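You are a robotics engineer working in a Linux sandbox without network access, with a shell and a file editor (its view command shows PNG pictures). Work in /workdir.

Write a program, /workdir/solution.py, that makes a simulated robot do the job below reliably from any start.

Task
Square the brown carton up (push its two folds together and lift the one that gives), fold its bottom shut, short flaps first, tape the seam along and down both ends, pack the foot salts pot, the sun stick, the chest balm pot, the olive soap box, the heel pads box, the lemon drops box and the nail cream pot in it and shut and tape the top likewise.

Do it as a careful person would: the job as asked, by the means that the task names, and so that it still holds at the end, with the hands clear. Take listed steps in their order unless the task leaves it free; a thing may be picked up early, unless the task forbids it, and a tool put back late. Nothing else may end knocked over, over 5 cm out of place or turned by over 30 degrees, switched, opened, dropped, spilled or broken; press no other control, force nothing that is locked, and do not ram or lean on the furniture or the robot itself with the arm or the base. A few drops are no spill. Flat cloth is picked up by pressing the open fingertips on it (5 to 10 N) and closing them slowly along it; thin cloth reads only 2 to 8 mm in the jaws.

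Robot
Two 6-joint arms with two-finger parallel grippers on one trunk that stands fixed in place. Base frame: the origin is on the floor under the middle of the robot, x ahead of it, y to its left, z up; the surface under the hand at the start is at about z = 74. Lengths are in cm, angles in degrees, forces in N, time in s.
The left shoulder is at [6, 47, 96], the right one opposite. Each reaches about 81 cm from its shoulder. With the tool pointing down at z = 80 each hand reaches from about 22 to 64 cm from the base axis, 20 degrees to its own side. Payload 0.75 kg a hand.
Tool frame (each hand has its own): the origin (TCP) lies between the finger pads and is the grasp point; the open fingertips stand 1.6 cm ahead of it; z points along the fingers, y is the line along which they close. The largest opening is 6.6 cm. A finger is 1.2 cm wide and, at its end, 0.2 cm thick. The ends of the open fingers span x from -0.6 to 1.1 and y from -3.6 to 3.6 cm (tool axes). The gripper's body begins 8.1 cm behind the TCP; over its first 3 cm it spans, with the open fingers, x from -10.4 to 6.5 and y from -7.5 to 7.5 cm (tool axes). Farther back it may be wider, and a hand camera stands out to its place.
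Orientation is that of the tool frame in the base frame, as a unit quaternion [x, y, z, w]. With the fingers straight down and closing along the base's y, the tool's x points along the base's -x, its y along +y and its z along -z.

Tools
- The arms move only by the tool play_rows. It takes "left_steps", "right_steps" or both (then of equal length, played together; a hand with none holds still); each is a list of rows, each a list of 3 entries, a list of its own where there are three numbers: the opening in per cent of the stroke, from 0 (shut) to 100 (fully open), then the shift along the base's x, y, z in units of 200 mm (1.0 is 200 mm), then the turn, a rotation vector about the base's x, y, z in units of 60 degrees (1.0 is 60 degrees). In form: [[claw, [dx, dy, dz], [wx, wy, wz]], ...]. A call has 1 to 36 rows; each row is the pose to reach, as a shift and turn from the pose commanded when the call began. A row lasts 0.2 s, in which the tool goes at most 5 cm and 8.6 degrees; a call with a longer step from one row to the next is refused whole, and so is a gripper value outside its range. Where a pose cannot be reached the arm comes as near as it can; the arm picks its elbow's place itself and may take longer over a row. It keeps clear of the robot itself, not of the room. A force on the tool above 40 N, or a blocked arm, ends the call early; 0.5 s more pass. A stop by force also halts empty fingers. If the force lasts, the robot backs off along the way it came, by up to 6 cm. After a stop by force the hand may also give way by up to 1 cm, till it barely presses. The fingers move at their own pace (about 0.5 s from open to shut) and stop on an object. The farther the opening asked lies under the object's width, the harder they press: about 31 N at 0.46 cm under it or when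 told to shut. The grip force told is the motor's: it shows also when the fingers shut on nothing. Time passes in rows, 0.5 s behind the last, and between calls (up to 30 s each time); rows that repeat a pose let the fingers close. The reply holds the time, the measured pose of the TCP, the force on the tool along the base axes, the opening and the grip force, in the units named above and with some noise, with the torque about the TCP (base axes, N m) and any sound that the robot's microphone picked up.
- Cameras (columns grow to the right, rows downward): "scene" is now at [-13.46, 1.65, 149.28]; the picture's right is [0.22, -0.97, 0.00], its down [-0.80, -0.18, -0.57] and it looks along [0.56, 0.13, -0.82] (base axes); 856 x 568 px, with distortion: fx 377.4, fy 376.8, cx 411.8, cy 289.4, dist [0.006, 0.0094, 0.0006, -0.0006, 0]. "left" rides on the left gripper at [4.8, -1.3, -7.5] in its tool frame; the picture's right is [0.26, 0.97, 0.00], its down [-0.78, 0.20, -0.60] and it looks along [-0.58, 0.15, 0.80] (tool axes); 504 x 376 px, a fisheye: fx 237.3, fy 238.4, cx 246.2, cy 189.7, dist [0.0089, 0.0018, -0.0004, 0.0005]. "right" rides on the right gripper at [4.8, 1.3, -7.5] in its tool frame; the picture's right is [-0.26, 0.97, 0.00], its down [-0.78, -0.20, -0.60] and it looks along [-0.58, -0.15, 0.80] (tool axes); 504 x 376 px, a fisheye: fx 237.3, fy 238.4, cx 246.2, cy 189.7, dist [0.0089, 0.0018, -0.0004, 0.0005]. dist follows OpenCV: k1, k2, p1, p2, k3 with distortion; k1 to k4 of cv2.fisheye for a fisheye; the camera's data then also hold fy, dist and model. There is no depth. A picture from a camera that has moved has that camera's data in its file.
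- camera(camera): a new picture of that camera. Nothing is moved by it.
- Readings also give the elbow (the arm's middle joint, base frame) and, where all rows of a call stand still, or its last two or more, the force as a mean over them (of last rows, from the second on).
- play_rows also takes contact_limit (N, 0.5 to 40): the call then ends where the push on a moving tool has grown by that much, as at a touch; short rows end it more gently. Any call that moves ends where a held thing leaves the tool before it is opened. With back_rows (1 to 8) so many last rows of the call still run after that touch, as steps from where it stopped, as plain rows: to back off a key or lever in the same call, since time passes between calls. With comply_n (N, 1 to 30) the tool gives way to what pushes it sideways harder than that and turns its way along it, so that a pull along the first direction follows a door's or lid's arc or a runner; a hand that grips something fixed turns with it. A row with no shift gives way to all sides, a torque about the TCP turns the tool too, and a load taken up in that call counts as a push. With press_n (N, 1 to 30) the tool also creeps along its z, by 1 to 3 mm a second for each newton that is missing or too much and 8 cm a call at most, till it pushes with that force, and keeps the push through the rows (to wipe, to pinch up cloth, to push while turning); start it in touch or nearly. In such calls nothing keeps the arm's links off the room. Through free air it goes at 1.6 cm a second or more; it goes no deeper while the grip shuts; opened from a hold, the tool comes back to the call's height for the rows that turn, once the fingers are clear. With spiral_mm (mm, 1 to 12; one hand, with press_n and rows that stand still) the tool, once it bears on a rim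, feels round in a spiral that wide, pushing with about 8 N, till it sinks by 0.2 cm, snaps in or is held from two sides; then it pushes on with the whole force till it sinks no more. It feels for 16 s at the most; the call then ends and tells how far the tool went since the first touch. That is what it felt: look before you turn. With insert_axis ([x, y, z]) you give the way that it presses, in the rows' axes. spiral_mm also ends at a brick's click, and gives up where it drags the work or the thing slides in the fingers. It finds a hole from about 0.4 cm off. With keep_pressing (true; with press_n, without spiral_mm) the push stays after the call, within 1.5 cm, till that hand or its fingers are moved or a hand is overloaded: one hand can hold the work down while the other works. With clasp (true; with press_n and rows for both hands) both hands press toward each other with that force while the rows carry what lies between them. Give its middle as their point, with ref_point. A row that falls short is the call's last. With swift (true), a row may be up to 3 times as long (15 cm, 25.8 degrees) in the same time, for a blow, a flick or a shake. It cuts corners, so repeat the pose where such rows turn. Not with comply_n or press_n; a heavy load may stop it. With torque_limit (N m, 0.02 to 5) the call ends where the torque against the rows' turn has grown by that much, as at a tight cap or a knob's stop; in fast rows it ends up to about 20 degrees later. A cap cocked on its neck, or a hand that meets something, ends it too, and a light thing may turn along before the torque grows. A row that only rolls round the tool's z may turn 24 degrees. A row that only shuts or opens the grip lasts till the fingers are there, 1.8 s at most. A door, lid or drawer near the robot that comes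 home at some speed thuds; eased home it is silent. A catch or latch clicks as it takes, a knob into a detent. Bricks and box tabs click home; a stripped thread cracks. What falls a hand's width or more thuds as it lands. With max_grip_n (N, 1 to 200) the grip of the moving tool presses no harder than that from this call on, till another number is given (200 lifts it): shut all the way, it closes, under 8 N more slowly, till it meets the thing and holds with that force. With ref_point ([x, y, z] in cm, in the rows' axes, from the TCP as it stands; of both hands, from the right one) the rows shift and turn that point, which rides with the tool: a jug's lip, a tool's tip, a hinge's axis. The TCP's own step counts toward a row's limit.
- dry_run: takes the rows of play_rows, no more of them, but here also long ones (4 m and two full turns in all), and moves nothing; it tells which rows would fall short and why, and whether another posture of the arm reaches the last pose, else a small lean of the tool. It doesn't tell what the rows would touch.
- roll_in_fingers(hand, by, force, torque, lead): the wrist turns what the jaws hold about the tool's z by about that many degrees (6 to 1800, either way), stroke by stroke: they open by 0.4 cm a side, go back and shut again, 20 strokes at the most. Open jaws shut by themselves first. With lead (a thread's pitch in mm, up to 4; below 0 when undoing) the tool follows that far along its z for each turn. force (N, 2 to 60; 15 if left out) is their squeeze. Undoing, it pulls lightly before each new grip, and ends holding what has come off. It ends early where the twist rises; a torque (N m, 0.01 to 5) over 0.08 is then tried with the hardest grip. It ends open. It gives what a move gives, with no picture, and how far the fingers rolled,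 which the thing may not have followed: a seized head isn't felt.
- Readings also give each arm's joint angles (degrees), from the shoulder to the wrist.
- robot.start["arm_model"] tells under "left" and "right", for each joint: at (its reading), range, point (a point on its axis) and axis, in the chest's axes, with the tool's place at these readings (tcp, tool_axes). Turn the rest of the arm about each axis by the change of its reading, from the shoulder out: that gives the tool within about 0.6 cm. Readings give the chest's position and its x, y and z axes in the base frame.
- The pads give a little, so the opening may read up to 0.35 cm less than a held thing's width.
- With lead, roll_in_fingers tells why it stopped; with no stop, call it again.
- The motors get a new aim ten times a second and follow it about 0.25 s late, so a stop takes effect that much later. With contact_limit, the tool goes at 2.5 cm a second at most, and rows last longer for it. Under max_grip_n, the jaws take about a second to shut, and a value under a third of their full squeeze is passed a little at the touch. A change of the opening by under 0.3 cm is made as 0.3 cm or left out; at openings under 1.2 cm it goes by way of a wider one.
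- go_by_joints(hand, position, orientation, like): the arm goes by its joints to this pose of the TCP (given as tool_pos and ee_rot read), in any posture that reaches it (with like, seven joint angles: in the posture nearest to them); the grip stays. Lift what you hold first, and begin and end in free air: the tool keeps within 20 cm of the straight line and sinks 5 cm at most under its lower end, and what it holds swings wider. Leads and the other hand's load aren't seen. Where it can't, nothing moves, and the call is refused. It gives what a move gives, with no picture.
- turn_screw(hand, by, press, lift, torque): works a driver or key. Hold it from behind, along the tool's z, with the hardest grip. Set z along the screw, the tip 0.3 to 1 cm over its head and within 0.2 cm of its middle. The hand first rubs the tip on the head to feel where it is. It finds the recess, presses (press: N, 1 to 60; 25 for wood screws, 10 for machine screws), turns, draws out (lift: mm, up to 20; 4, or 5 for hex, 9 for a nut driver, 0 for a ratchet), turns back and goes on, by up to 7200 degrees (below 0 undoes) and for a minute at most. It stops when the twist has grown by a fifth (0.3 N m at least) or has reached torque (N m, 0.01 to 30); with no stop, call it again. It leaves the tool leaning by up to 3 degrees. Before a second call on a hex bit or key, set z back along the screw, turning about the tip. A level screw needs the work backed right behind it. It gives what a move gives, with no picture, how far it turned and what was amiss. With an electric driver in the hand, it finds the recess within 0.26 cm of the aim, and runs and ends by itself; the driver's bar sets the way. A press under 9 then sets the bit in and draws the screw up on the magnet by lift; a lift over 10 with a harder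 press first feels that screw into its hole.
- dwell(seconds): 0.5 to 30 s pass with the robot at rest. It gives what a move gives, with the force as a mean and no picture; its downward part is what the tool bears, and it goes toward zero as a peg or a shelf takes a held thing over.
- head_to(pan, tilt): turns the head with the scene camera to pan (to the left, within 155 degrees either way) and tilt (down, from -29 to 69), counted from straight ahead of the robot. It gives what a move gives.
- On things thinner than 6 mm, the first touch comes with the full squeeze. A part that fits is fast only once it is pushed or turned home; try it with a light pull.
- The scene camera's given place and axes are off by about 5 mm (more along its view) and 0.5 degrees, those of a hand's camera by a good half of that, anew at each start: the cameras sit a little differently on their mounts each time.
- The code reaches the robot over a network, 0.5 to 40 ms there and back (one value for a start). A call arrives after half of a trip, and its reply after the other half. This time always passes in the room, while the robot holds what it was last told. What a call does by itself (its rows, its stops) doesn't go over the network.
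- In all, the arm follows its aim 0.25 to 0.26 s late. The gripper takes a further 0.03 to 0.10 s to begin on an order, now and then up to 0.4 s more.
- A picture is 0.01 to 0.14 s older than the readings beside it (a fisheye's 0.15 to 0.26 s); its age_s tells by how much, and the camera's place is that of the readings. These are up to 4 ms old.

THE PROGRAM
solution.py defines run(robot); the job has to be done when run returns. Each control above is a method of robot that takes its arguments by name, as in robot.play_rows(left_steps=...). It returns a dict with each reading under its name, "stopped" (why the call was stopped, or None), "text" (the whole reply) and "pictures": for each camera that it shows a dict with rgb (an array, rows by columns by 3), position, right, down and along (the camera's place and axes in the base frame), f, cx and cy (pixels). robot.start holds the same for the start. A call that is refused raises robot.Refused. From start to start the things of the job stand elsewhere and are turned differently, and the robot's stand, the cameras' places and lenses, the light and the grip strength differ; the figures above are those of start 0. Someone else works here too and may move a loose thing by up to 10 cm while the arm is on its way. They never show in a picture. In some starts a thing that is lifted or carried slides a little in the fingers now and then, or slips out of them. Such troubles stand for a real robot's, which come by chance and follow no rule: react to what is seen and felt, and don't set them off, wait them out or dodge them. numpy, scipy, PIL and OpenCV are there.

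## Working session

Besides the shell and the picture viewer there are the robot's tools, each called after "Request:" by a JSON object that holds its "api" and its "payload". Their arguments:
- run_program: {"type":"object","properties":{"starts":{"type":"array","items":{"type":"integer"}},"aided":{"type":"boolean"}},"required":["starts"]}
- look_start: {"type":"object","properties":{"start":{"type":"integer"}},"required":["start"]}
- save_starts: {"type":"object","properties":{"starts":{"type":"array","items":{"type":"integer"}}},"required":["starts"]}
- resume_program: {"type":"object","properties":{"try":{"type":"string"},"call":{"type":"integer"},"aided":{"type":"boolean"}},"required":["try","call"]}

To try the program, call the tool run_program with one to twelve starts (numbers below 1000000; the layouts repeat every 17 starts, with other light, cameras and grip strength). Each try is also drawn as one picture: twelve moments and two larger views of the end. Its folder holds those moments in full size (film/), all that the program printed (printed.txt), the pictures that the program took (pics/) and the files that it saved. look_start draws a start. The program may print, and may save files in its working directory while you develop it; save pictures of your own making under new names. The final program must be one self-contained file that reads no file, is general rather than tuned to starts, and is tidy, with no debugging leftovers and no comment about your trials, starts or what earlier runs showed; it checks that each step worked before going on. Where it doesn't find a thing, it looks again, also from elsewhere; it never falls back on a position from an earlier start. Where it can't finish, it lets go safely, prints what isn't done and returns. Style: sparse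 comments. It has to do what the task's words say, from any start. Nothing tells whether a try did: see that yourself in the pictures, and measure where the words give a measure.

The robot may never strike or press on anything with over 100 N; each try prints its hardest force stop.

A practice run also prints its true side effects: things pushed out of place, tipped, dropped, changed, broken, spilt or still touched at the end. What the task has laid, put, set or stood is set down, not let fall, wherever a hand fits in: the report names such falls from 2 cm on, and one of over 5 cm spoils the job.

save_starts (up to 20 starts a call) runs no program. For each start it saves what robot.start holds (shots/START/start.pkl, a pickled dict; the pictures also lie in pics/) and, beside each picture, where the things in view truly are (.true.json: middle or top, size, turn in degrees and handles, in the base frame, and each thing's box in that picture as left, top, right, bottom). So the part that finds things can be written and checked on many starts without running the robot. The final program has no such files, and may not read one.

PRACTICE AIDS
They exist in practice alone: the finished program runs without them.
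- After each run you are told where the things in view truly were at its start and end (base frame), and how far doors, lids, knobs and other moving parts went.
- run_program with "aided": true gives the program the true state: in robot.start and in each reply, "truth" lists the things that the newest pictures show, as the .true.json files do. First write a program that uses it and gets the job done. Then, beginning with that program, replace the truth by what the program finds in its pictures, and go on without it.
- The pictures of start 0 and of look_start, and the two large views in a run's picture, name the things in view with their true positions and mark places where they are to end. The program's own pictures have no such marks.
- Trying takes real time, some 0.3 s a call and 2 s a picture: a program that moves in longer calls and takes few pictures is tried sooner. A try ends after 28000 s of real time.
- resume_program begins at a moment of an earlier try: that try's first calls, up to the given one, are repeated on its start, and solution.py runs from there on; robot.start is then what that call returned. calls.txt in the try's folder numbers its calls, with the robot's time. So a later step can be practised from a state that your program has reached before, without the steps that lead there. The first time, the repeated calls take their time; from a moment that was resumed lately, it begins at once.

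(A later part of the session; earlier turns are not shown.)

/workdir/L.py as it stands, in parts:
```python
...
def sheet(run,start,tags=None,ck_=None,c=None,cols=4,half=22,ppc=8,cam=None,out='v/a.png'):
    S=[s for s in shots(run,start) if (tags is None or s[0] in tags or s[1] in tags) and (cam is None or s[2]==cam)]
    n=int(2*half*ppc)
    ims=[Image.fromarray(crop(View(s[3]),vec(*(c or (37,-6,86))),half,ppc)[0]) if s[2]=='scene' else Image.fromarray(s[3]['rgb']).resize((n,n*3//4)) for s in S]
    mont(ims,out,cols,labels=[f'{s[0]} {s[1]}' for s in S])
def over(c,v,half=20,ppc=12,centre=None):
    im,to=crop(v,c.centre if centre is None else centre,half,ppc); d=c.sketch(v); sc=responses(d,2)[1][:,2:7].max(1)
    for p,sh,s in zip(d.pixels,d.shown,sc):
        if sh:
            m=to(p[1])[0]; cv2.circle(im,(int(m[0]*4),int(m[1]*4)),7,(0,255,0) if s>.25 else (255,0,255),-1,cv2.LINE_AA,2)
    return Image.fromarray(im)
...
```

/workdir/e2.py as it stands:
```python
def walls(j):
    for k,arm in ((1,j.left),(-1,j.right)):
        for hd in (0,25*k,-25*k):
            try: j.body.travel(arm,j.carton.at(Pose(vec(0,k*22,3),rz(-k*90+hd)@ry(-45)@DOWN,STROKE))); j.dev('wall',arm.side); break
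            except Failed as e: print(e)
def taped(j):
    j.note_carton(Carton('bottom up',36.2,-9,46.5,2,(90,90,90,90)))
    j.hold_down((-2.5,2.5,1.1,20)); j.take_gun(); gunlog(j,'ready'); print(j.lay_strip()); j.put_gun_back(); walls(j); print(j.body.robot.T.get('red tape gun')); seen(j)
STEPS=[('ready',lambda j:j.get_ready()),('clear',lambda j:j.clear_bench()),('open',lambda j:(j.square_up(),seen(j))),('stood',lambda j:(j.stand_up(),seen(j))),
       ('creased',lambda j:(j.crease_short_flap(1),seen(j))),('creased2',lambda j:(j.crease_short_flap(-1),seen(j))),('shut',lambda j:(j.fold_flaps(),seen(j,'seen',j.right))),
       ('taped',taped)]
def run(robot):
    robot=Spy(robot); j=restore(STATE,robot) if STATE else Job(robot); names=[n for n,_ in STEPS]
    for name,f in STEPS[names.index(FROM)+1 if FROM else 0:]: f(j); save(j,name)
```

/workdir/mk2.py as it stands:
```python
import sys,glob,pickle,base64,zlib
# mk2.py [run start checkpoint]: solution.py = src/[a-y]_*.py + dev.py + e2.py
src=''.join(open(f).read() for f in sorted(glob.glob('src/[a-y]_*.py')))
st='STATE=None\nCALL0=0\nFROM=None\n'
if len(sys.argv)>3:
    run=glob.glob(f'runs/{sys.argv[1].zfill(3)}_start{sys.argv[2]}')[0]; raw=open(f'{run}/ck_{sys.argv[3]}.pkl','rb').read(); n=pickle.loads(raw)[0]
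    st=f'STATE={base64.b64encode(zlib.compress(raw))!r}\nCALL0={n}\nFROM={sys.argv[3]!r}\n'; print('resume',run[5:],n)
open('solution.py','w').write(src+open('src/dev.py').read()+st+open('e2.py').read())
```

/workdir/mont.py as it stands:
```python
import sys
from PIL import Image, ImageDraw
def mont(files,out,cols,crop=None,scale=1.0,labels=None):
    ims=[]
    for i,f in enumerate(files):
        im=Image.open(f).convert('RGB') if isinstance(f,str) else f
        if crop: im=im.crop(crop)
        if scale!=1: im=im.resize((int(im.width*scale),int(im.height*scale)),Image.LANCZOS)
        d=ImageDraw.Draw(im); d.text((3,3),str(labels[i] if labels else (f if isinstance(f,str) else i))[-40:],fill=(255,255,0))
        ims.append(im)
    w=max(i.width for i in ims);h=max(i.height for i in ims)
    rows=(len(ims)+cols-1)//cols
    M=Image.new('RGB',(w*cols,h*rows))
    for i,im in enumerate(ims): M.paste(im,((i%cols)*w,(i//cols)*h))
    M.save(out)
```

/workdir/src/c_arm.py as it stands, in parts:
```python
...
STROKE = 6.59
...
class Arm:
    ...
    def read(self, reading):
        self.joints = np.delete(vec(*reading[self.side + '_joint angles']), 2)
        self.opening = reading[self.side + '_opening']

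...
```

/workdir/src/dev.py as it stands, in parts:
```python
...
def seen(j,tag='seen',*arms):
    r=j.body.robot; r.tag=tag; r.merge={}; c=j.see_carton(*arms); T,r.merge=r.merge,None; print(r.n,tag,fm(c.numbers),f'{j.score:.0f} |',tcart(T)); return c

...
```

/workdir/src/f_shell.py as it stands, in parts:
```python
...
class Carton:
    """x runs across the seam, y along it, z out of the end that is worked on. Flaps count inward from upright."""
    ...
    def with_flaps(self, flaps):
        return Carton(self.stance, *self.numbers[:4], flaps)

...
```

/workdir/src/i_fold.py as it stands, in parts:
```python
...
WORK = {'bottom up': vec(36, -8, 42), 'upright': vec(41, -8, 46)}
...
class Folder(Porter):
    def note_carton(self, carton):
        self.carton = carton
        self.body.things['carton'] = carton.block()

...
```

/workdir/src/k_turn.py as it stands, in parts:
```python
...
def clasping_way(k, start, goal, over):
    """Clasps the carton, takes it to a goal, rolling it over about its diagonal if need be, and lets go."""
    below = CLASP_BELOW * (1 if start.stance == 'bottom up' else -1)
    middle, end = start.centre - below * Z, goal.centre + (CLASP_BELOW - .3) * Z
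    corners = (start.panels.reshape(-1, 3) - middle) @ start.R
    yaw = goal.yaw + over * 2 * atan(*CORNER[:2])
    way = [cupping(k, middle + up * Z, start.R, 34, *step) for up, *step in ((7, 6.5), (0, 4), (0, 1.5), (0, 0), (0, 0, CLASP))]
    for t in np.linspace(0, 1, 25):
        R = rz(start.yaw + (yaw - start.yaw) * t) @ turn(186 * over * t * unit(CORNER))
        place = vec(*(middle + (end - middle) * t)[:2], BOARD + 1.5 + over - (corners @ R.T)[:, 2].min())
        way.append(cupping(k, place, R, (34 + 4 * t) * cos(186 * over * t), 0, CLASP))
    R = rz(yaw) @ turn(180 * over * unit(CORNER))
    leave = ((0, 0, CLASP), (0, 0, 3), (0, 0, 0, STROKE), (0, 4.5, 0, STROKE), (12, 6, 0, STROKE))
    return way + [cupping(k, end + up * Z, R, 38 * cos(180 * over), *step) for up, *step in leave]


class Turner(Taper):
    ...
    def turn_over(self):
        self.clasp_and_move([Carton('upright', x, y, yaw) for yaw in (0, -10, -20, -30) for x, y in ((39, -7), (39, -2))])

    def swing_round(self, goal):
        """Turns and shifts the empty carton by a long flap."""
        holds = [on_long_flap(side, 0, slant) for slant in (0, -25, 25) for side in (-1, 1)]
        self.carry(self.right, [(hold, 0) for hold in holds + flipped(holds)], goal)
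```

```bash
cd /workdir && cat src/i_fold.py src/j_tape.py src/dev.py
```

```text
# ---------------------------------------------------------------- squaring and folding

FOLD_A, FOLD_B, FOLD_C = 18.5, -3.5, -18.4
WORK = {'bottom up': vec(36, -8, 42), 'upright': vec(41, -8, 46)}
WATCH = {'left': Pose(vec(34, 21, 109), rz(-80) @ ry(-10) @ DOWN, STROKE), 'right': Pose(vec(40, -37, 109), rz(90) @ ry(-10) @ DOWN, STROKE)}


def flipped(way):
    return [pose._replace(R=pose.R @ rz(180)) for pose in way]


def pinch_way(pose, grip=4.5, back=8):
    pose = pose._replace(grip=grip)
    return [shifted(pose, -back * pose.R[:, 2]), pose]


def on_long_flap(side, along, slant, grip=0):
    """Pinches the far (1) or near (-1) long flap from above, slanting along the seam."""
    return tip_at((side * WIDE, along, 3.7), frame((0, sin(slant), -cos(slant)), X), grip)


def on_short_flap(k, bend, lean, grip=0, tilt=None):
    """Pinches the short flap at end k, bent inward so far; lean turns the hand in the flap's plane."""
    R = rx(k * (bend if tilt is None else tilt)) @ ry(lean) @ DOWN
    return tip_at(vec(.6 * sin(-lean), k * (LONG - 4.5 * sin(bend)), 4.5 * cos(bend)), R, grip)


def straddling(k, inward, up, roll=0, grip=STROKE, press=0, pitch=32):
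    """One finger's tip over the short flap at end k, the other outside the near long flap."""
    span = -X * cos(roll) + vec(0, -k * sin(pitch), cos(pitch)) * sin(roll)
    R = frame((0, -k * cos(pitch), -sin(pitch)), -k * span)
    return tip_at(vec(-4, k * (LONG - inward), up) + span * (grip / 2 + .1), R, grip, (-press * Z, TIP * Z))


def latching_way(k, rest):
    """One finger folds the short flap and bears on the carton; the other rolls the long flap over it; both let go."""
    def touch(bend, off=.6):
        return 5.6 * sin(bend) - off * cos(bend), 5.6 * cos(bend) + off * sin(bend)

    fold = [(-4, 10), (-3, touch(rest, 2)[1]), *(touch(bend) for bend in np.linspace(rest, 105, 8)), (4.3, -1.6, 0, STROKE, 12)]
    roll = [(4.3 - 1.8 * t, -1.6 + 1.2 * t, 90 * t, min(STROKE, 9 - 4.8 * t), 12) for t in np.linspace(0, 1, 7)[1:]]
    leave = [(2.5, -.4, 85, STROKE, 4), (0, .8, 85), (-4, 3.5, 80), (-6, 10, 60)]
    return [straddling(k, *step) for step in fold + roll + leave]


def over_flaps(x, y, z, press=0):
    """Shut fingers that lie slantwise across the long flaps."""
    d = -vec(sin(50), cos(50), 0)
    return tip_at((x, y, z), frame(d * cos(19) - Z * sin(19), np.cross(d, Z)), 0, (-press * Z, TIP * Z))


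class Folder(Porter):
    def note_carton(self, carton):
        self.carton = carton
        self.body.things['carton'] = carton.block()

    def watch(self, *arms):
        """Draws these hands back to where they overlook the carton; returns their views and the head's."""
        for arm in arms:
            self.body.travel(arm, WATCH[arm.side])
        return [self.look()] + [self.look(arm) for arm in arms]

    def see_carton(self, *arms):
        """Finds the carton near where it should be; looks again, and farther round, if it doesn't show well."""
        for within in (1, 2):
            views = self.watch(*arms or (self.left, self.right))
            carton, score = self.carton.found(views, within); self.score = score
            if score > 25 * len(views):
                self.note_carton(carton)
                return carton
        raise Failed('the carton is not to be made out')

    def both(self, way, **how):
        """Moves both hands; the way is a function of the arm."""
        return self.body.go(**{arm.side: way(arm) for arm in (self.left, self.right)}, **how)

    def roomiest(self, arm, ways, enough=1.2, touched=('carton',)):
        """The first of these ways that leaves the arm enough room, else the one that leaves most."""
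        blocks = self.body.obstacles(*touched)
        rated = [(min(self.leeway(arm, way, blocks, 0), enough), way) for way in ways]
        leeway, way = max(rated, key=lambda entry: entry[0])
        if leeway <= 0:
            raise Failed(f'the {arm.side} arm has no room at the {next(iter(touched))}')
        return way

    def approach(self, **ways):
        """Brings the hands to where their ways begin, from above if there is no plain route."""
        body = self.body
        for side, way in ways.items():
            try:
                body.travel(body.arms[side], way[0], way[1:])
            except Failed:
                body.travel(body.arms[side], shifted(way[0], 9 * Z), way)
                body.move(body.arms[side], way[0])
        body.settle(*(body.arms[side] for side in ways))

    def open_out(self, fork):
        """Pushes the two folds together and swings the one that gives up and over."""
        body, F = self.body, rz(self.flat[2])

        def tips(k, y, z, inward=0, up=0):
            grip = .25 if k > 0 else fork
            point = F @ (0, y + k * .4 * (grip + .4), z + .3 * (grip + .4)) + (*self.flat[:2], BOARD)
            return tip_at(point, F @ rx(-36 * k) @ DOWN, grip, (F @ (0, -k * inward, up), TIP * Z))

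        def swing(angle, inward=0, up=0):
            return tips(-1, FOLD_B - 15 * cos(angle), 15 * sin(angle), inward, up)

        edge = {1: FOLD_A, -1: FOLD_C}
        rise = ((8, 22, 10), (15, 17, 7), (25, 14, 4), (40, 10, 0), (55, 8, 0), (70, 7, 0), (85, 5, -5))
        over = [swing(angle, 0, -20) for angle in (95, 110, 120, 128)]
        back = [swing(angle, 0, -7) for angle in (120, 110, 100)] + [swing(96)._replace(grip=3)]
        self.approach(left=[tips(1, FOLD_A + 2, 4), tips(1, FOLD_A, 0)], right=[tips(-1, FOLD_C - 2, 4), *(swing(*s) for s in rise), *over])
        self.both(lambda arm: tips(arm.sign, edge[arm.sign] + 1.8 * arm.sign, 0, 0, -9), speed=1.2)
        self.both(lambda arm: [tips(arm.sign, edge[arm.sign], 0, push, -9) for push in (3, 22)], speed=.4)
        body.go(left=[tips(1, FOLD_A, 0, push, -9) for _, push, _ in rise], right=[swing(*step) for step in rise], speed=.7)
        body.go(left=tips(1, FOLD_A + 1, 0), right=over[0], speed=1)
        body.move(self.left, [tips(1, FOLD_A + 8, 4), tips(1, FOLD_A + 14, 22)]); self.dev('away')
        body.move(self.right, over[1:], speed=1, hold=2); self.dev('over')
        body.move(self.right, back, speed=1, hold=2); self.dev('back')
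        body.move(self.right, [shifted(back[-1], F @ (0, -y, z)) for y, z in ((2.5, 1), (4, 3.5), (10, 8))], speed=1)
        return Carton('lying', *(F @ (0, 5.5, 0))[:2] + self.flat[:2], self.flat[2], 4)

    def square_up(self):
        for fork in (1.15, 1.4, .9, 1.15, 1.6):
            self.flat = find_flat(self.look(), self.flat)
            self.note_carton(self.open_out(fork))
            return

    def carry(self, arm, holds, goal):
        """Takes the carton by a flap, in the best of these ways, and stands it at a goal."""
        start, ways = self.carton, []
        corners = (start.panels.reshape(-1, 3) - start.centre) @ start.R
        for hold, dip in holds:
            way = pinch_way(start.at(hold._replace(R=ry(dip) @ hold.R)))
            for t, clear in [(t, 2.5) for t in np.linspace(0, 1, 11)] + [(1, 1), (1, -.2)]:
                R = rz(start.yaw + (goal.yaw - start.yaw) * t) @ ry(-90 * (1 - t) * (start.stance == 'lying'))
                centre = vec(*start.place + (goal.place - start.place) * t, BOARD + clear - (corners @ R.T)[:, 2].min())
                way.append(Pose(centre + R @ (hold.p + HINGES[LEFT] * Z), R @ ry(dip * max(0, 1 - 3 * t)) @ hold.R, 0))
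            ways.append(way)
        way = self.roomiest(arm, ways)
        self.approach(**{arm.side: way})
        self.body.move(arm, way[1], speed=1.5, options=FIRM)
        self.body.move(arm, way[1]._replace(grip=0)); self.dev('pinch')
        held = .1 < arm.opening < .9
        if held:
            self.body.move(arm, way[2:-1], speed=1.6, spin=6); self.dev('carried')
            self.body.move(arm, way[-1], speed=.5, hold=1)
            self.note_carton(goal)
        self.body.move(arm, arm.aim._replace(grip=4))
        self.body.move(arm, pinch_way(arm.aim, 4, 9)[0], speed=2)
        return held

    def stand_up(self):
        skew = self.carton.skew
        holds = [on_long_flap(1, along - WIDE * sin(skew), slant) for slant, along in ((-30, 2.5), (-45, 0), (-55, -1))]
        holds = [(hold, dip) for dip in (0, 8, 15, 22) for hold in holds + flipped(holds)]
        self.carry(self.left, holds, Carton('bottom up', *WORK['bottom up'], skew))

    def crease_short_flap(self, k):
        """Twists a short flap inward: that braces the tube, which a push would fold flat again."""
        body, arm, ways = self.body, self.right, []
        for tilt, lean in itertools.product((10, 20, 30), (0, -20, 20)):
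            way = pinch_way(on_short_flap(k, 0, lean, tilt=tilt), STROKE, 7) + [on_short_flap(k, tilt / 2, lean, tilt=tilt)]
            way += [on_short_flap(k, bend, lean) for bend in (tilt, 45, 60)]
            way += [on_short_flap(k, 40, lean), *pinch_way(on_short_flap(k, 30, lean), 4, 9)[::-1]]
            ways += [[self.carton.at(pose) for pose in each] for each in (way, flipped(way))]
        way = self.roomiest(arm, ways)
        self.approach(**{arm.side: way})
        body.move(arm, way[1], speed=2, options=FIRM)
        body.move(arm, way[2], hold=3); self.dev('pinch')
        body.move(arm, way[3:6], speed=1, spin=4, hold=2); self.dev('twist')
        body.move(arm, way[6:8], speed=1, spin=5, hold=2)
        body.move(arm, way[8], speed=2)
        self.note_carton(self.carton.changed(24 * np.eye(8)[4 + (LEFT if k > 0 else RIGHT)]))

    def borne(self, *arms):
        """Whether these hands, which press down, have met something at the height that was meant."""
        return all(abs(arm.pose.p[2] - arm.aim.p[2] - .4) < 1.4 for arm in arms)

    def fold_flaps(self):
        """Folds the short flaps and the near long one; the right hand keeps them so till the left has brought the far one."""
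        body, carton, ways = self.body, self.carton, {}
        for arm, flap in ((self.left, LEFT), (self.right, RIGHT)):
            way = [carton.at(pose) for pose in latching_way(arm.sign, carton.flaps[flap])]
            ways[arm.side] = self.roomiest(arm, (way, flipped(way)))
        self.approach(**ways)
        if not (self.both(lambda arm: ways[arm.side][1:11], speed=1, hold=1) and (self.dev('arc') or self.borne(self.left, self.right))):
            self.both(lambda arm: ways[arm.side][1::-1], speed=1.5)
            return
        self.both(lambda arm: ways[arm.side][11:17], speed=1, spin=6, hold=1); self.dev('roll')
        body.move(self.left, ways['left'][17:], speed=1.2); self.dev('left out')
        self.note_carton(carton.with_flaps((carton.flaps[FAR], 88, 66, 95)))
        carton = seen(self, 'seen', self.left)
        sweep = [carton.at(over_flaps(*step)) for step in ((14, 4, 12), (11, -1, 6), (.5, -1, 6), (-2, 1, 5.6), (-3, 2.5, 3.4))]
        self.approach(left=sweep)
        body.move(self.left, sweep[1:3], speed=1.2); self.dev('swept')
        body.move(self.left, sweep[3:], speed=1); self.dev('across')
        body.move(self.right, ways['right'][17:], speed=1.2); self.dev('right out')
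        body.move(self.left, [carton.at(over_flaps(-2.5, 2.5, 1.1, press)) for press in (0, 20)], speed=1); self.dev('down')
        self.note_carton(carton.with_flaps((87, 90, 90, 90)))


# ---------------------------------------------------------------- the tape gun

ROLLER, HANDLE, NOSE, BALANCE = vec(13.75, -5, 77.8), vec(-4.3, -1.85, 77.8), vec(15.5, -5, BOARD), vec(3.2, -1, 77.6)
DROOP, GUN_WEIGHT = 40, 4.2
HANGING_EDGES = joined(ring(3.75, .95, 80.2, 5.3, 14, STEP), ring(3.75, .95, 80.2, 3.6, 12, EITHER), ring(14, -5, 80.3, 1.4, 6, STEP), edges([
    ((-15, -2.8, 76.4), (-3, -2.8, 76.4), STEP, 6), ((-15, -1, 79.1), (-9, -1, 79.1), STEP, 3), ((-15.4, -1, 76.6), (-15.4, -1, 79), STEP, 1)]))

# The roller's place along the seam and its height, the gun's lean, and the push along and down. Under 45 degrees the blade cuts.
BESIDE = (-20, 1, 8)
UP_THE_WALL = ((-14.5, -4.7, 15), (-12.5, -4.7, 15, 4), (-11.8, -4.7, 15, 9), (-11.8, 0, 15, 9), (-12.5, 1, 15, 3))
ONTO_THE_TOP = ((-12.3, 3, 15), (-9.5, 3.2, 25), (-9.5, 1.8, 30, 0, 8), (-8.5, 1.8, 30, 3, 8), (-3, 1.8, 30, 3, 8))
ALONG_THE_TOP = ((10.6, 1.8, 38, 3, 8), (10.8, 3, 42), (13.5, 3.5, 60), (14.3, 1.5, 68), (13.8, 0, 68))
DOWN_THE_WALL = ((12.2, 0, 68, -9), (12.2, -1, 68, -9, 3), (12.2, -4, 68, -9, 3))
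CUT = ((12.2, -4, 38, -8), (14, -4, 38), (19, -2, 35), (19, 7, 25))


def gun_hold(droop):
    """The tool's pose as seen from the roller, when the gun droops so far in the jaws."""
    return Pose(HANDLE - ROLLER, ry(-droop) @ rz(180) @ DOWN, 0)


def raising_way(gun, roll):
    """Lifts the handle while the nose rests: first the gun swivels in the jaws, then the hand tips along."""
    handle, way = rz(gun[2]) @ HANDLE + (*gun[:2], 0), []
    for t in np.linspace(0, 1, 6):
        G = rz(gun[2] - 25 * t) @ ry(DROOP * t / .6)
        way.append(Pose(vec(*handle[:2] + (0, 7 * t), BOARD + G[2] @ (HANDLE - NOSE)),
                        G @ rx(roll * (1 - t)) @ gun_hold(min(DROOP * t / .6, DROOP)).R, 0))
    return way + [shifted(way[-1], vec(0, 2, 5))]


def find_hold(view, tool, hold):
    """How the gun hangs in the jaws, if it is near this hold."""
    def changed(x):
        R = turn((0, x[3], x[4]))
        return hold._replace(p=hold.p - x[:3], R=R @ hold.R)

    def model(x):
        held = changed(x)
        points = (HANGING_EDGES.points - ROLLER - held.p) @ held.R @ tool.R.T + tool.p
        return [sketch(view, HANGING_EDGES._replace(points=points))]

    x, score = best_search(model, [(.8, 0, 0, droop, 0) for droop in (0, -8, 8)], (1, .2, .5, 4, 1.5), 12)
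    return changed(x) if score.sum() > 7 else None


class Taper(Folder):
    def rolling(self, y, z, lean, along=0, down=0):
        G, hold = rx(-lean) @ rz(180) @ ry(90), self.gun_hold
        push = (vec(0, along, -down), -hold.p @ hold.R) if along or down else None
        return self.carton.at(Pose(vec(max(0, lean - 38) / 35, y, z) + G @ hold.p, G @ hold.R, 0, push))

    def roll(self, steps, speed=.8):
        """Returns the sounds that it made."""
        self.body.sounds = []
        if not self.body.move(self.right, [self.rolling(*step) for step in steps], speed=speed, spin=5, hold=1):
            raise Failed('the tape gun was stopped')
        heard = list(self.body.sounds); gunlog(self, steps[-1])
        return heard

    def gun_way(self):
        ways = [raising_way(self.gun, -roll) + [self.rolling(*BESIDE)] for roll in range(11)]
        return self.roomiest(self.right, [pinch_way(way[0], STROKE, 9) + way for way in ways], .8, GUN_PARTS)

    def take_gun(self):
        body, arm, self.gun_hold = self.body, self.right, gun_hold(DROOP)
        for _ in range(4):
            self.approach(right=self.gun_way())
            was = self.gun
            self.note_gun(find_gun([body.look(), body.look(arm)], was)); print('gun', was, self.gun)
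            if math.dist(was[:2], self.gun[:2]) < 1:
                break
        way = self.gun_way()
        body.move(arm, way[:2], speed=1.5, options=FIRM)
        body.move(arm, way[2])
        if not 1.7 < arm.opening < 2.9:
            body.move(arm, way[1::-1], speed=1.5)
            raise Failed('the hand missed the tape gun')
        arm.load = GUN_WEIGHT / 2, np.zeros(3)
        body.move(arm, way[3:6], speed=1.2, options={'max_grip_n': 10}, hold=1)
        body.move(arm, way[5], options=FIRM, hold=2)
        body.move(arm, way[6:8], speed=1.2, spin=5)
        arm.load = GUN_WEIGHT, (BALANCE - HANDLE) @ self.gun_hold.R
        body.move(arm, way[8:], speed=2, spin=6)

    def put_gun_back(self):
        body, arm, self.gun_hold = self.body, self.right, gun_hold(DROOP)
        way = self.gun_way()
        body.move(arm, way[:7:-1], speed=2.5, spin=6)
        body.settle(arm)
        arm.load = GUN_WEIGHT / 2, np.zeros(3)
        body.move(arm, way[7:1:-1], speed=1.2, spin=5)
        arm.empty()
        body.move(arm, way[1])
        body.move(arm, way[0], speed=2)

    def hold_down(self, *steps):
        self.body.move(self.left, [self.carton.at(over_flaps(*step)) for step in steps], speed=1.2)

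    def lay_strip(self):
        """One strip up the right wall, along the seam and down the left wall; says whether it ran unbroken."""
        body, arm = self.body, self.right
        body.settle(arm)
        hold = find_hold(body.look(), arm.pose, self.gun_hold)
        if hold is None:
            raise Failed('the tape gun is not to be seen in the hand')
        print('hold', hold.p - gun_hold(DROOP).p, turn_of(hold.R @ gun_hold(DROOP).R.T)); self.gun_hold = hold
        self.roll(UP_THE_WALL[:1], 2)
        body.settle(arm)
        heard = [self.roll(UP_THE_WALL[1:]), self.roll(ONTO_THE_TOP)]
        self.hold_down((-2.5, 2.5, 1.1), (-1, 2.5, 2.8), (5.5, 0, 2.8), (5.5, 0, .9), (5.5, 0, .9, 20))
        heard.append(self.roll(ALONG_THE_TOP))
        body.settle(arm)
        heard.append(self.roll(DOWN_THE_WALL))
        self.roll(CUT[:2])
        self.roll(CUT[2:], 2)
        self.hold_down((5.5, 0, .9), (7, 1, 4), (14, 4, 12))
        self.roll([(-20, 7, 10), BESIDE], 3)
        return all('rip' in sounds and 'snap' not in sounds for sounds in heard)
import pickle, base64, zlib
np.set_printoptions(precision=2, suppress=True, linewidth=160)
def fm(v, n=1): return '(' + ','.join(f'{x:.{n}f}' for x in v) + ')'
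class Spy:
    """dev wrapper: keeps the newest truth, logs everything"""
    def __init__(s, robot): s.merge = None; s._r = robot; s.start = robot.start; s.Refused = robot.Refused; s.T = {}; s.last = robot.start; s.n = CALL0; s.tag = ''; s.note(robot.start)
    def note(s, r):
        if r.get('truth'): s.T = {t['name'].replace('brown carton ', ''): t for t in r['truth']}
        if s.merge is not None and r.get('truth'): s.merge.update(s.T)
        if 'time_s' in r: s.last = r
    def __getattr__(s, k):
        f = getattr(s._r, k)
        def g(**a):
            r = f(**a); s.n += 1; s.note(r)
            if r.get('stopped'): print('STOP', s.n, r['stopped'][:80])
            for key in r:
                if 'reach' in key: print('SHORT', s.n, key[:10], r[key])
            if k == 'camera':
                c = r['pictures'][a['camera']]
                with open('shots.pkl', 'ab') as o: pickle.dump((s.n, s.tag, a['camera'], {**c, 'rgb': cv2.imencode('.png', c['rgb'])[1]}, r.get('truth'), {k: v for k, v in s.last.items() if k not in ('pictures', 'text', 'truth')}), o)
            return r
        return g
def flatten(o,seen):
    if isinstance(o,(Spy,View)): return None
    if isinstance(o,tuple) and hasattr(o,'_fields'): return ('#T',type(o).__name__,[flatten(x,seen) for x in o])
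    if type(o).__name__ in globals() and hasattr(o,'__dict__') and not isinstance(o,np.ndarray):
        if id(o) in seen: return ('#R',id(o))
        seen.add(id(o)); return ('#O',type(o).__name__,id(o),{k:flatten(v,seen) for k,v in o.__dict__.items() if not callable(v)})
    if isinstance(o,dict): return {k:flatten(v,seen) for k,v in o.items()}
    if isinstance(o,(list,tuple)): return type(o)(flatten(x,seen) for x in o)
    return o
def unflatten(o,seen):
    if isinstance(o,tuple) and o and isinstance(o[0],str) and o[0][:1]=='#':
        if o[0]=='#T': return globals()[o[1]](*[unflatten(x,seen) for x in o[2]])
        if o[0]=='#R': return seen[o[1]]
        x=seen[o[2]]=object.__new__(globals()[o[1]]); x.__dict__.update({k:unflatten(v,seen) for k,v in o[3].items()}); return x
    if isinstance(o,dict): return {k:unflatten(v,seen) for k,v in o.items()}
    if isinstance(o,(list,tuple)): return type(o)(unflatten(x,seen) for x in o)
    return o
def save(j,name): pickle.dump((j.body.robot.n,flatten(j,set())),open(f'ck_{name}.pkl','wb'))
def restore(blob,robot):
    j=unflatten(pickle.loads(zlib.decompress(base64.b64decode(blob)))[1],{}); j.body.robot=robot; return j
def flaps(b):
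    return ' '.join(f"{''.join(w[0] for w in n.split()[:2])}={t['now']:.0f}" for n, t in sorted(b.robot.T.items()) if 'flap' in n)
def tbox(b, end='bottom'):
    T = b.robot.T; P = {k: vec(*T[f'{k} {end} flap']['pivot']) for k in ('left', 'right', 'front', 'back') if f'{k} {end} flap' in T}
    if 'left' in P and 'right' in P: c = (P['left'] + P['right']) / 2; n = unit((P['left'] - P['right']) * vec(1, 1, 0))
    else: c = (P['front'] + P['back']) / 2 - .4 * Z; n = unit(np.cross(Z, P['back'] - P['front']))
    return c, n * np.sign(n @ vec(-.5, 1, 0))
def guntrue(b):
    t = b.robot.T['red tape gun']; h = vec(*t['handles'][0]); d = unit(vec(*t['centre']) - h)
    w = unit(np.cross(d, -b.right.pose.R[:, 1])); u = turn(-10.2 * w) @ d; G = np.column_stack([u, np.cross(w, u), w])
    return h + 23.5 * u - 3.3 * G[:, 1], G
END='bottom'
def tcart(T):
    """true state from the truth list: walls and flaps"""
    s=''
    for n in ('left wall','right wall'):
        if n in T: s=f"a={T[n]['now']:.0f}"; break
    else:
        if 'back wall' in T: s=f"a={180-T['back wall']['now']:.0f}"
    s+=' '+' '.join(f"{''.join(w[0] for w in n.split()[:2])}={t['now']:.0f}" for n,t in sorted(T.items()) if 'flap' in n and (abs(t['now'])>1.5 or END in n))
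    if 'brown carton' in T: t=T['brown carton']; s+=f" C{t['centre']} y{t['yaw']} t{t['tilt']}"
    return s
def dev(j,tag,cam='scene'):
    r=j.body.robot; r.tag=tag; r.camera(camera=cam)
    print(r.n,tag,*[f"{a.side[0]}{fm(a.pose.p-a.aim.p)}o{a.opening:.1f}" for a in (j.left,j.right)],tcart(r.T),*j.body.sounds); j.body.sounds=[]
Job.dev=dev
def seen(j,tag='seen',*arms):
    r=j.body.robot; r.tag=tag; r.merge={}; c=j.see_carton(*arms); T,r.merge=r.merge,None; print(r.n,tag,fm(c.numbers),f'{j.score:.0f} |',tcart(T)); return c

def gunlog(j,tag):
    r=j.body.robot; r.tag=str(tag); r.camera(camera='scene'); c=j.carton; a=j.right; h=j.gun_hold
    s=f'{r.n} {tag} read{fm((a.pose.p+a.pose.R@(-h.p@h.R)-c.top)@c.R)}'
    try:
        c1,n1=tbox(j.body,END)
        if 'left '+END+' flap' not in r.T and not ('front '+END+' flap' in r.T): raise KeyError
        j.tb=c1,n1
    except KeyError: c1,n1=getattr(j,'tb',(c.top,c.R[:,1]))
    if 'red tape gun' in r.T:
        o,G=guntrue(j.body); B=np.column_stack([np.cross(n1,Z),n1,Z]); u=G[:,0]@B; ut=G[:,0]@a.pose.R
        s+=f' true{fm((o-c1)@B)} lean{atan(-u[1],-u[2]):.0f} side{57*u[0]:.0f} droop{atan(ut[2],ut[0]):.0f} box{fm(((c1-c.top)@c.R)[:2])}'
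    print(s,flaps(j.body)[:17],*j.body.sounds); j.body.sounds=[]
_take=Body.take
def take_logged(s,reply):
    row=[]
    for h,a in s.arms.items():
        q=np.delete(vec(*reply[h+'_joint angles']),2); qc=min(inverse(h,a.sent.p,a.sent.R) or [q],key=lambda x:np.abs(wrap(x-q)).max())
        if h+'_ft_force' in reply: row.append((h,q,wrap(qc-q),vec(*reply[h+'_ft_force']),vec(*reply[h+'_wrist_torque']),a.aim.push))
    if isinstance(s.robot,Spy):
        with open('forces.pkl','ab') as o: pickle.dump((s.robot.n,reply['stopped'],row),o)
    return _take(s,reply)
Body.take=take_logged
```

```bash
cd /workdir && cat L.py c17.py c14.py c22.py fake.py
```

```text
import glob
exec(''.join(open(f).read() for f in sorted(glob.glob('/workdir/src/[a-y]_*.py'))))
CALL0=0
exec(open('/workdir/src/dev.py').read())
from PIL import Image
from mont import mont
def shots(run):
    run=glob.glob(f'/workdir/runs/{str(run).zfill(3)}*')[0]; out=[]
    with open(run+'/shots.pkl','rb') as f:
        while True:
            try: n,tag,cam,c,tr,r=pickle.load(f)
            except EOFError: return out
            c['rgb']=cv2.imdecode(c['rgb'],1); out.append((n,tag,cam,c,tr,r))
import tools
def view(S,target=(36,-9,92),f=700,w=504,h=376,cols=3):
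    mont([tools.upright(s[3],list(target),f=f,w=w,h=h) if s[2]=='scene' else Image.fromarray(s[3]['rgb']).resize((w,h)) for s in S],'/workdir/v/a.png',cols,labels=[f'{s[0]} {s[1]}' for s in S])
HAND=np.array([(0,3.6,1.6),(0,-3.6,1.6)]+[(x,y,z) for x in (-2.5,2.5) for y in (-7.5,7.5) for z in (-8.1,-11)]+[(6.5,y,z) for y in (-2,2) for z in (-7.5,-11)]+[(-10.4,y,z) for y in (-3,3) for z in (-9,-15)]+[(x,y,-20) for x in (-4,4) for y in (-4,4)])
def clear(P):
    W=P.p+HAND@P.R.T; plat=np.maximum(W[:,0]-18.5,W[:,2]-83.3).min()
    return min(plat,(W[2:,2]-74.9).min())
def track(side,way,q=None,first=None):
    Q=[]
    for P in way:
        S=postures(side,P.p,P.R)
        if not S: return None
        q=(S[first or 0] if q is None else min(S,key=lambda s:np.abs(s-q).max())); Q.append(q)
    return np.array(Q)
def marg(side,way):
    best=-99
    for f in (0,1):
        Q=track(side,way,first=f)
        if Q is not None: best=max(best,min(min(room(q) for q in Q),60-np.abs(np.diff(Q,axis=0)).max() if len(Q)>1 else 99))
    return best
def yawn(y): return vec(-sin(y),cos(y),0)

def shots(run,start=None):
    run=sorted(glob.glob(f'/workdir/runs/{str(run).zfill(3)}_start{"*" if start is None else start}'))[0]; out=[]
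    with open(run+'/shots.pkl','rb') as f:
        while True:
            try: n,tag,cam,c,tr,r=pickle.load(f)
            except EOFError: return out
            c['rgb']=cv2.imdecode(c['rgb'],1); out.append((n,tag,cam,c,tr,r))
def ortho(v,x0,x1,y0,y1,z,ppc=10,F=None):
    xs=x1-np.arange(int((x1-x0)*ppc))/ppc; ys=y1-np.arange(int((y1-y0)*ppc))/ppc
    A,B=np.meshgrid(xs,ys,indexing='ij'); P=np.stack([A,B,np.full(A.shape,z)],-1)
    if F is not None: P=F[0]+P@F[1].T
    uv=v.project(P).astype(np.float32)
    return cv2.remap(v.rgb,uv[...,0],uv[...,1],cv2.INTER_CUBIC)
def draw(d,s=None,scale=1):
    im=cv2.resize(d.view.rgb,None,fx=scale,fy=scale,interpolation=cv2.INTER_CUBIC)
    for i,m in enumerate(d.pixels[:,1]):
        if not d.shown[i] or np.abs(m).max()>3000: continue
        m=(m+.5)*scale-.5; cv2.circle(im,tuple(int(x*4) for x in m),5,(0,255,0) if s is None or s[i]>.25 else (255,0,255),-1,cv2.LINE_AA,2)
    return Image.fromarray(im)
def ck(run,start,name='ready'):
    return unflatten(pickle.load(open(f'/workdir/runs/{run:03d}_start{start}/ck_{name}.pkl','rb'))[1],{})
def trueview(j,s):
    v=View(s[3]); cam=s[2]
    v.p,v.R=v.nudged(j.body.head) if cam=='scene' else j.body.arms[cam].eye(v,np.delete(vec(*s[5][cam+'_joint angles']),2)); return v
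import json
def truth(st):
    T={}
    for f in sorted(glob.glob(f'/workdir/shots/{st%17}/pics/*.true.json')):
        for t in json.load(open(f))['things']: T[t['name']]=t
    return T
def calibrated(st):
    from fake import Fake
    j=Job(Fake()); b=j.body; j.board,j.flat,b.head,A=pickle.load(open(f'/workdir/runs/063_start{st}/cal.pkl','rb'))
    for h,(o,m) in A.items(): b.arms[h].offset,b.arms[h].mount=o,m
    return j
def crop(v,c,half=24,ppc=12):
    a=unit(c-v.p); r=unit(np.cross(a,Z)); d=np.cross(a,r); n=int(2*half*ppc); t=(np.arange(n)-n/2)/ppc
    P=c+t[None,:,None]*r+t[:,None,None]*d; uv=v.project(P).astype(np.float32)
    im=cv2.remap(v.rgb,uv[...,0],uv[...,1],cv2.INTER_CUBIC)
    def to(px):
        R=v.rays(px.reshape(-1,2)); W=v.p+R*(((c-v.p)@a)/(R@a))[:,None]-c
        return np.column_stack([W@r,W@d])*ppc+n/2
    return im,to
def sheet(run,start,tags=None,ck_=None,c=None,cols=4,half=22,ppc=8,cam=None,out='v/a.png'):
    S=[s for s in shots(run,start) if (tags is None or s[0] in tags or s[1] in tags) and (cam is None or s[2]==cam)]
    n=int(2*half*ppc)
    ims=[Image.fromarray(crop(View(s[3]),vec(*(c or (37,-6,86))),half,ppc)[0]) if s[2]=='scene' else Image.fromarray(s[3]['rgb']).resize((n,n*3//4)) for s in S]
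    mont(ims,out,cols,labels=[f'{s[0]} {s[1]}' for s in S])
def over(c,v,half=20,ppc=12,centre=None):
    im,to=crop(v,c.centre if centre is None else centre,half,ppc); d=c.sketch(v); sc=responses(d,2)[1][:,2:7].max(1)
    for p,sh,s in zip(d.pixels,d.shown,sc):
        if sh:
            m=to(p[1])[0]; cv2.circle(im,(int(m[0]*4),int(m[1]*4)),7,(0,255,0) if s>.25 else (255,0,255),-1,cv2.LINE_AA,2)
    return Image.fromarray(im)
def why(j,arm,way,but=('carton',)):
    out=[]; blocks=j.body.obstacles(*but)
    for q in arm.postures(way[1],-30):
        (B,a),(A,b)=arm.follow(q,way[:1]),arm.follow(q,way[2:]); Q=np.array(B[::-1]+A)
        g=[gap(padded(arm.balls(p,way[1].grip)),blocks) for p in Q]
        out.append(f'room{min(a,b):.0f} gap{min(g):.1f}@{np.argmin(g)}/{len(Q)} lo{fm(Q.min(0),0)} hi{fm(Q.max(0),0)}')
    return ' || '.join(out)
from c14 import *
def mk(st,carton):
    j=world(st); j.dev=lambda *a:None
    for it in j.items: del j.body.things[it.name]
    j.note_carton(carton); return j
if __name__=='__main__':
  for st in (2,0):
    j=mk(st,Carton('lying',0,0,0)); j.note_carton(Carton('lying',j.board[0]-1,j.board[1]+4,0,5)); print(j.carton.numbers)
    o=j.roomiest
    def rm(arm,ways,enough=2):
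        print(fm([j.leeway(arm,w,j.body.obstacles('carton'),0) for w in ways])); return o(arm,ways,enough)
    j.roomiest=rm
    j.stand_up(); j.note_carton(Carton('bottom up',*WORK['bottom up'])); j.park(j.right,j.left)
    j.crease_short_flap(); j.park(j.right,j.left); j.latch_short_flaps()
from fake import *
import time,sys
def world(st):
    T=truth(st); j=Job(Fake()); b=j.body; tb=T['packing board']; j.board=vec(*tb['centre'][:2],wrap(tb['yaw']+90,180)); j.flat=j.board
    b.furniture=furniture(j.board[1]); b.furniture.insert(0, Block(vec(*j.board[:2], TABLE), rz(j.board[2]), vec(17, 47, BOARD - TABLE)))
    b.things={'carton': Block(vec(*j.flat[:2], BOARD), rz(j.flat[2]), vec(12.8, 18.6, 1.4))}
    v=View(pickle.load(open(f'shots/{st}/start.pkl','rb'))['pictures']['scene'])
    try: b.things['sheet']=find_sheet(v)
    except Failed: b.things['sheet']=Block(vec(78,0,87.4),ry(29.4),vec(.2,21,15)); print('nosheet')
    if st==7: b.things['sheet']=Block(vec(72.6,1.3,87.4),ry(29.4),vec(.2,21,15))
    j.note_gun(j.board+(2,-39,0))
    for it in j.items:
        t=T[it.name]; it.centre=vec(*t['centre']); it.axes=rz(t['yaw'])
        if t['tilt']>3: it.axes=rz(wrap(t['yaw']+90,180))@ry(t['tilt'])@rz(90)
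        j.note(it)
    for a in (j.left,j.right): a.adrift=False; j.park(a)
    return j
def one(st):
    j=world(st); out=f'{st} sheet{fm(j.body.things["sheet"].centre,0)}'
    for rnd in range(2):
      for it in [i for i in sorted(j.items,key=lambda i:-i.centre[0]) for _ in (0,1)]:
        if j.is_stored(it): continue
        t=time.time(); m=j.plan_storing(it)
        if m is None: out+=f'\n   {it.name[:4]} NONE'; continue
        pick=held_at(it,m.hold); t0=it.tilt; it.axes=m.put.R@m.hold.R.T; it.centre=m.put.p-it.axes@m.hold.p; j.note(it)
        if m.worth<2.7: out+=f'\n   {it.name[:4]} t{t0:.0f} {m.arm.side[0]} w{m.worth:.1f} z{fm(pick.R[:,2],2)} y{pick.R[2,1]:.2f} up{it.axes[2,2]:.0f} at{fm(it.centre-(0,j.board[1],0),0)} {time.time()-t:.1f}s'
    print(out,flush=True)
if __name__=='__main__':
  import multiprocessing as mp
  mp.Pool(2).map(one,[int(a) for a in sys.argv[1:]] or range(17),1)
from L import *
def truegun(s,j):
    T={t['name']:t for t in s[4]}; t=T['red tape gun']; q=np.delete(vec(*s[5]['right_joint angles']),2); P=j.right.pose_at(q)
    h = vec(*t['handles'][0]); d = unit(vec(*t['centre']) - h)
    w = unit(np.cross(d, -P.R[:, 1])); u = turn(-10.2 * w) @ d; G = np.column_stack([u, np.cross(w, u), w])
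    return h + 23.5 * u - 3.3 * G[:, 1], G, P
if __name__=='__main__':
    j=ck(78,2,'gun'); S={s[0]:s for s in shots(78,2)}; ims=[]
    for n in (358,363,379,383,389):
        s=S[n]; v=trueview(j,s); o,G,P=truegun(s,j); H=gun_hold(40); G0=P.R@H.R.T; o0=P.p-G0@H.p
        im,to=crop(v,o0+G0@vec(-11,3,0),18,14)
        E=joined(GUN_EDGES,ring(14.15,-5,80.3,1.6,8,STEP))
        for m in to(v.project(o0+(E.points[:,1]-ROLLER)@G0.T)): cv2.circle(im,(int(m[0]*4),int(m[1]*4)),7,(0,255,0),-1,cv2.LINE_AA,2)
        ims.append(Image.fromarray(im)); print(n,(o-o0)@G0)
    ims.append(Image.fromarray(S[359][3]['rgb']))
    mont(ims,'v/a.png',3)
from L import *
class Fake:
    Refused=RuntimeError
    def __init__(s,q=None):
        s.q=q or {'left':vec(37.1,11.8,83.7,0,85.5,36.9),'right':vec(53.9,25.9,67.8,0,87.3,53.7)}; s.g=dict(left=6.59,right=6.59); s.t=0; s.log=[]; s.calls=0; s.tag=''; s.watch=None; s.start=s.reply()
    def reply(s):
        s.calls+=1; r={'stopped':None}
        for h in SIDE: r[h+'_joint angles']=np.insert(s.q[h],2,0); r[h+'_opening']=max(.3,s.g[h])
        return r
    def note(s):
        s.log.append((s.tag,dict(s.q),dict(s.g)))
        if s.watch: s.watch(s)
    def play_rows(s,left_steps=None,right_steps=None,**o):
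        W={h:w for h,w in (('left',left_steps),('right',right_steps)) if w}; P={h:forward(h,s.q[h]) for h in W}
        for i in range(len(list(W.values())[0])):
            for h,w in W.items():
                g,d,r=w[i]; Q=[wrap(q) for q in inverse(h,P[h][0]+20*vec(*d),turn(60*vec(*r))@P[h][1])]
                q=min(Q,key=lambda q:np.abs(q-s.q[h]).max())
                if room(q)<-.5 and q[2]>14 or np.abs(q-s.q[h]).max()>40 or q[4]*s.q[h][4]<0: print('BAD',s.tag,h,fm(s.q[h],0),fm(q,0))
                s.q[h]=q; s.g[h]=g*STROKE/100
            s.t+=.2; s.note()
        s.t+=.5; return s.reply()
    def go_by_joints(s,hand,position,orientation,like):
        q=np.delete(like,2)
        for x in np.linspace(s.q[hand],q,6): s.q[hand]=x; s.note()
        s.t+=1.5; return s.reply()
    def head_to(s,**a): return s.reply()
    def dwell(s,seconds): s.t+=seconds; return s.reply()
```

```bash
cd /workdir && python - <<'E'
import re
s=open('src/k_turn.py').read()
s=s.replace("(0, 4.5, 0, STROKE), (12, 6, 0, STROKE))","(2.5, 3.2, 0, STROKE), (12, 6, 0, STROKE))")
s=s.replace("for x, y in ((39, -7), (39, -2))","for x, y in ((39, -7), (39, -2), (36, -4))")
open('src/k_turn.py','w').write(s)
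s=open('e2.py').read()
s=s.replace("       ('taped',taped)]","       ('taped',taped),('over',over),('round',lambda j:(j.swing_round(Carton('upright',*WORK['upright'])),seen(j)))]")
s=s.replace("STEPS=[","""def over(j):
    global END
    END='top'
    j.note_carton(j.carton.with_flaps((90,)*4)); print(j.carton.numbers); j.turn_over(); print(j.carton.numbers); seen(j)
STEPS=[""")
open('e2.py','w').write(s)
E
python mk2.py 80 2 taped
```

```text
resume 080_start2 393
```

Request:
{"api": "resume_program", "payload": {"try": "080_start2", "call": 393, "aided": true}}

```text
start 2: the program ran to its end; ended at 658 s after 44 calls; force stops 0; side effects: none; picture: runs/081_start2/film.png
truly, at the start (base frame, cm): foot salts pot middle [58.5, 2.2, 77.9], turned 83.0 degrees; brown carton inside top [33.0, 1.0, 82.7], turned -90.0 degrees; sun stick middle [53.9, -34.2, 78.8], turned -14.0 degrees; chest balm pot middle [51.5, 26.4, 77.0], turned 97.0 degrees; olive soap box middle [30.3, 26.1, 78.6], turned 143.0 degrees; heel pads box middle [57.8, -24.8, 77.2], turned -108.0 degrees; lemon drops box middle [27.2, -32.7, 77.9], turned -98.0 degrees; nail cream pot middle [37.4, 28.8, 77.4], turned -21.0 degrees; brown carton back wall middle [37.5, -14.0, 76.0], turned to 178.0 degrees (shut 90.0, open 0.0); brown carton back bottom flap middle [28.6, -14.0, 76.0], turned to 0.0 degrees (shut 90.0, open 0.0); packing board middle [37.5, -6.5, 74.4], turned -90.0 degrees; brown carton back top flap middle [46.4, -14.0, 76.0], turned to 0.0 degrees (shut 90.0, open 0.0); brown carton front bottom flap middle [28.6, 1.0, 75.1], turned to 0.0 degrees (shut 90.0, open 0.0); brown carton left wall middle [37.5, 4.5, 75.7], turned to 2.0 degrees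 (shut 90.0, open 0.0); brown carton left bottom flap middle [29.0, 4.5, 75.7], turned to 0.0 degrees (shut 90.0, open 0.0); brown carton front top flap middle [46.4, 1.0, 75.1], turned to 0.0 degrees (shut 90.0, open 0.0)
truly, at the end (base frame, cm): brown carton middle [46.2, -2.4, 80.1], turned -44.0 degrees; foot salts pot middle [52.3, 31.2, 78.6], turned 47.0 degrees; brown carton inside top [40.9, -7.9, 75.7], turned -44.0 degrees; sun stick middle [50.2, -57.7, 77.9], turned -104.0 degrees; chest balm pot middle [31.5, 34.4, 77.0], turned -173.0 degrees; olive soap box middle [49.6, 45.2, 77.7], turned 180.0 degrees; heel pads box middle [26.6, -58.0, 77.5], turned 93.0 degrees; lemon drops box middle [42.8, -57.8, 77.0], turned -180.0 degrees; nail cream pot middle [41.4, 34.3, 77.4], turned 159.0 degrees; brown carton left top flap middle [33.1, -0.2, 88.6], turned to 0.0 degrees (shut 90.0, open 0.0); brown carton right top flap middle [49.0, -15.9, 88.6], turned to -0.0 degrees (shut 90.0, open 0.0); brown carton back top flap middle [35.9, -13.7, 89.0], turned to 0.5 degrees (shut 90.0, open 0.0); red tape gun middle [38.4, -46.5, 77.8], turned -1.0 degrees; brown carton front top flap middle [46.2, -2.5, 89.0], turned to 1.2 degrees (shut 90.0, open 0.0); brown carton left wall middle [33.1, -0.2, 80.1], turned to 88.0 degrees (shut 90.0, open 0.0); brown carton right wall middle [49.0, -15.9, 80.1], turned to 88.0 degrees (shut 90.0, open 0.0)
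truly, parts that move: brown carton back wall turns from 90 (shut) to 0 (open) degrees: 178 at the start, 91.9 to 178 on the way, 92 at the end; brown carton back bottom flap turns from 90 (shut) to 0 (open) degrees: 0 at the start, 0 to 90.3 on the way, 90.2 at the end; brown carton back top flap turns from 90 (shut) to 0 (open) degrees: 0 at the start, -2.3 to 0.7 on the way, 0.5 at the end; brown carton front bottom flap turns from 90 (shut) to 0 (open) degrees: 0 at the start, 0 to 90.3 on the way, 90.2 at the end; brown carton left wall turns from 90 (shut) to 0 (open) degrees: 2 at the start, 2 to 88.1 on the way, 88 at the end; brown carton left bottom flap turns from 90 (shut) to 0 (open) degrees: 0 at the start, 0 to 90 on the way, 89.9 at the end; brown carton front top flap turns from 90 (shut) to 0 (open) degrees: 0 at the start, 0 to 1.2 on the way, 1.2 at the end; brown carton right bottom flap turns from 90 (shut) to 0 (open) degrees: 90 at the start, 89.9 to 90 on the way, 89.9 at the end
[36.   -8.77 46.69  2.1  90.   90.   90.   90.  ]
404 clasp l(-0.3,-0.4,0.3)o5.1 r(0.1,-0.1,-0.0)o5.1 a=88 lb=90 lt=0 rb=90 rt=-0 C[31.1, -14.7, 87.6] y-42.0 t90
STOP 405 stopped in row 28 (left hand): the held thing left the tool; the commanded pose 
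406 rolled l(0.0,0.0,0.0)o5.0 r(0.0,0.0,0.0)o5.0 a=88 lb=90 lt=0 rb=90 rt=-0 C[42.6, -11.0, 97.4] y-76.0 t139
408 down l(0.7,0.4,0.6)o5.0 r(0.0,-0.2,0.7)o5.0 a=88 bt=1 lb=90 lt=0 rb=90 rt=-0 C[47.3, -7.3, 80.2] y-96.0 t90
410 free l(-0.3,0.2,-0.9)o6.6 r(-0.3,0.2,-0.3)o6.6 a=88 bt=1 ft=1 lb=90 lt=0 rt=-0 C[47.1, -7.2, 80.1] y-96.0 t90
[39. -7.  0.  0.  0.  0.  0.  0.]
420 seen (39.0,-6.8,-4.7,0.0,0.4,-2.4,2.1,0.6) 112 | a=88 bt=1 fb=90 ft=1 lb=90 lt=0 rb=90 rt=-0 C[47.1, -7.2, 80.1] y-96.0 t90
427 pinch l(0.2,-0.0,-0.4)o6.6 r(-0.1,-0.1,0.3)o0.2 a=88 bb=90 bt=0 ft=1 lt=0 rt=-0 C[47.1, -7.2, 80.4] y-96.0 t91
429 carried l(0.2,-0.0,-0.3)o6.6 r(-0.0,-0.3,0.3)o0.2 a=88 bb=90 bt=-2 ft=1 lt=0 rt=-0 C[46.0, -2.6, 80.2] y-44.0 t87
437 seen (40.6,-8.0,46.3,0.0,0.3,2.5,0.0,-2.6) 106 | a=88 bt=0 ft=1 lt=0 rt=-0 C[46.2, -2.4, 80.1] y-44.0 t90
```

```bash
cd /workdir && cat > c23.py <<'E'
from L import *
sheet(81,2,tags=['clasp','rolled','down','free','pinch','carried'],cols=3,half=26,ppc=9)
E
OMP_NUM_THREADS=1 python c23.py; grep -n "^40[3-9]" runs/081_start2/calls.txt | cut -c1-300
```

```text
403:403 606.0 s play_rows
404:404 606.0 s camera
405:405 612.6 s play_rows
406:406 612.6 s camera
407:407 617.0 s play_rows
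408:408 617.1 s camera
409:409 619.9 s play_rows
```

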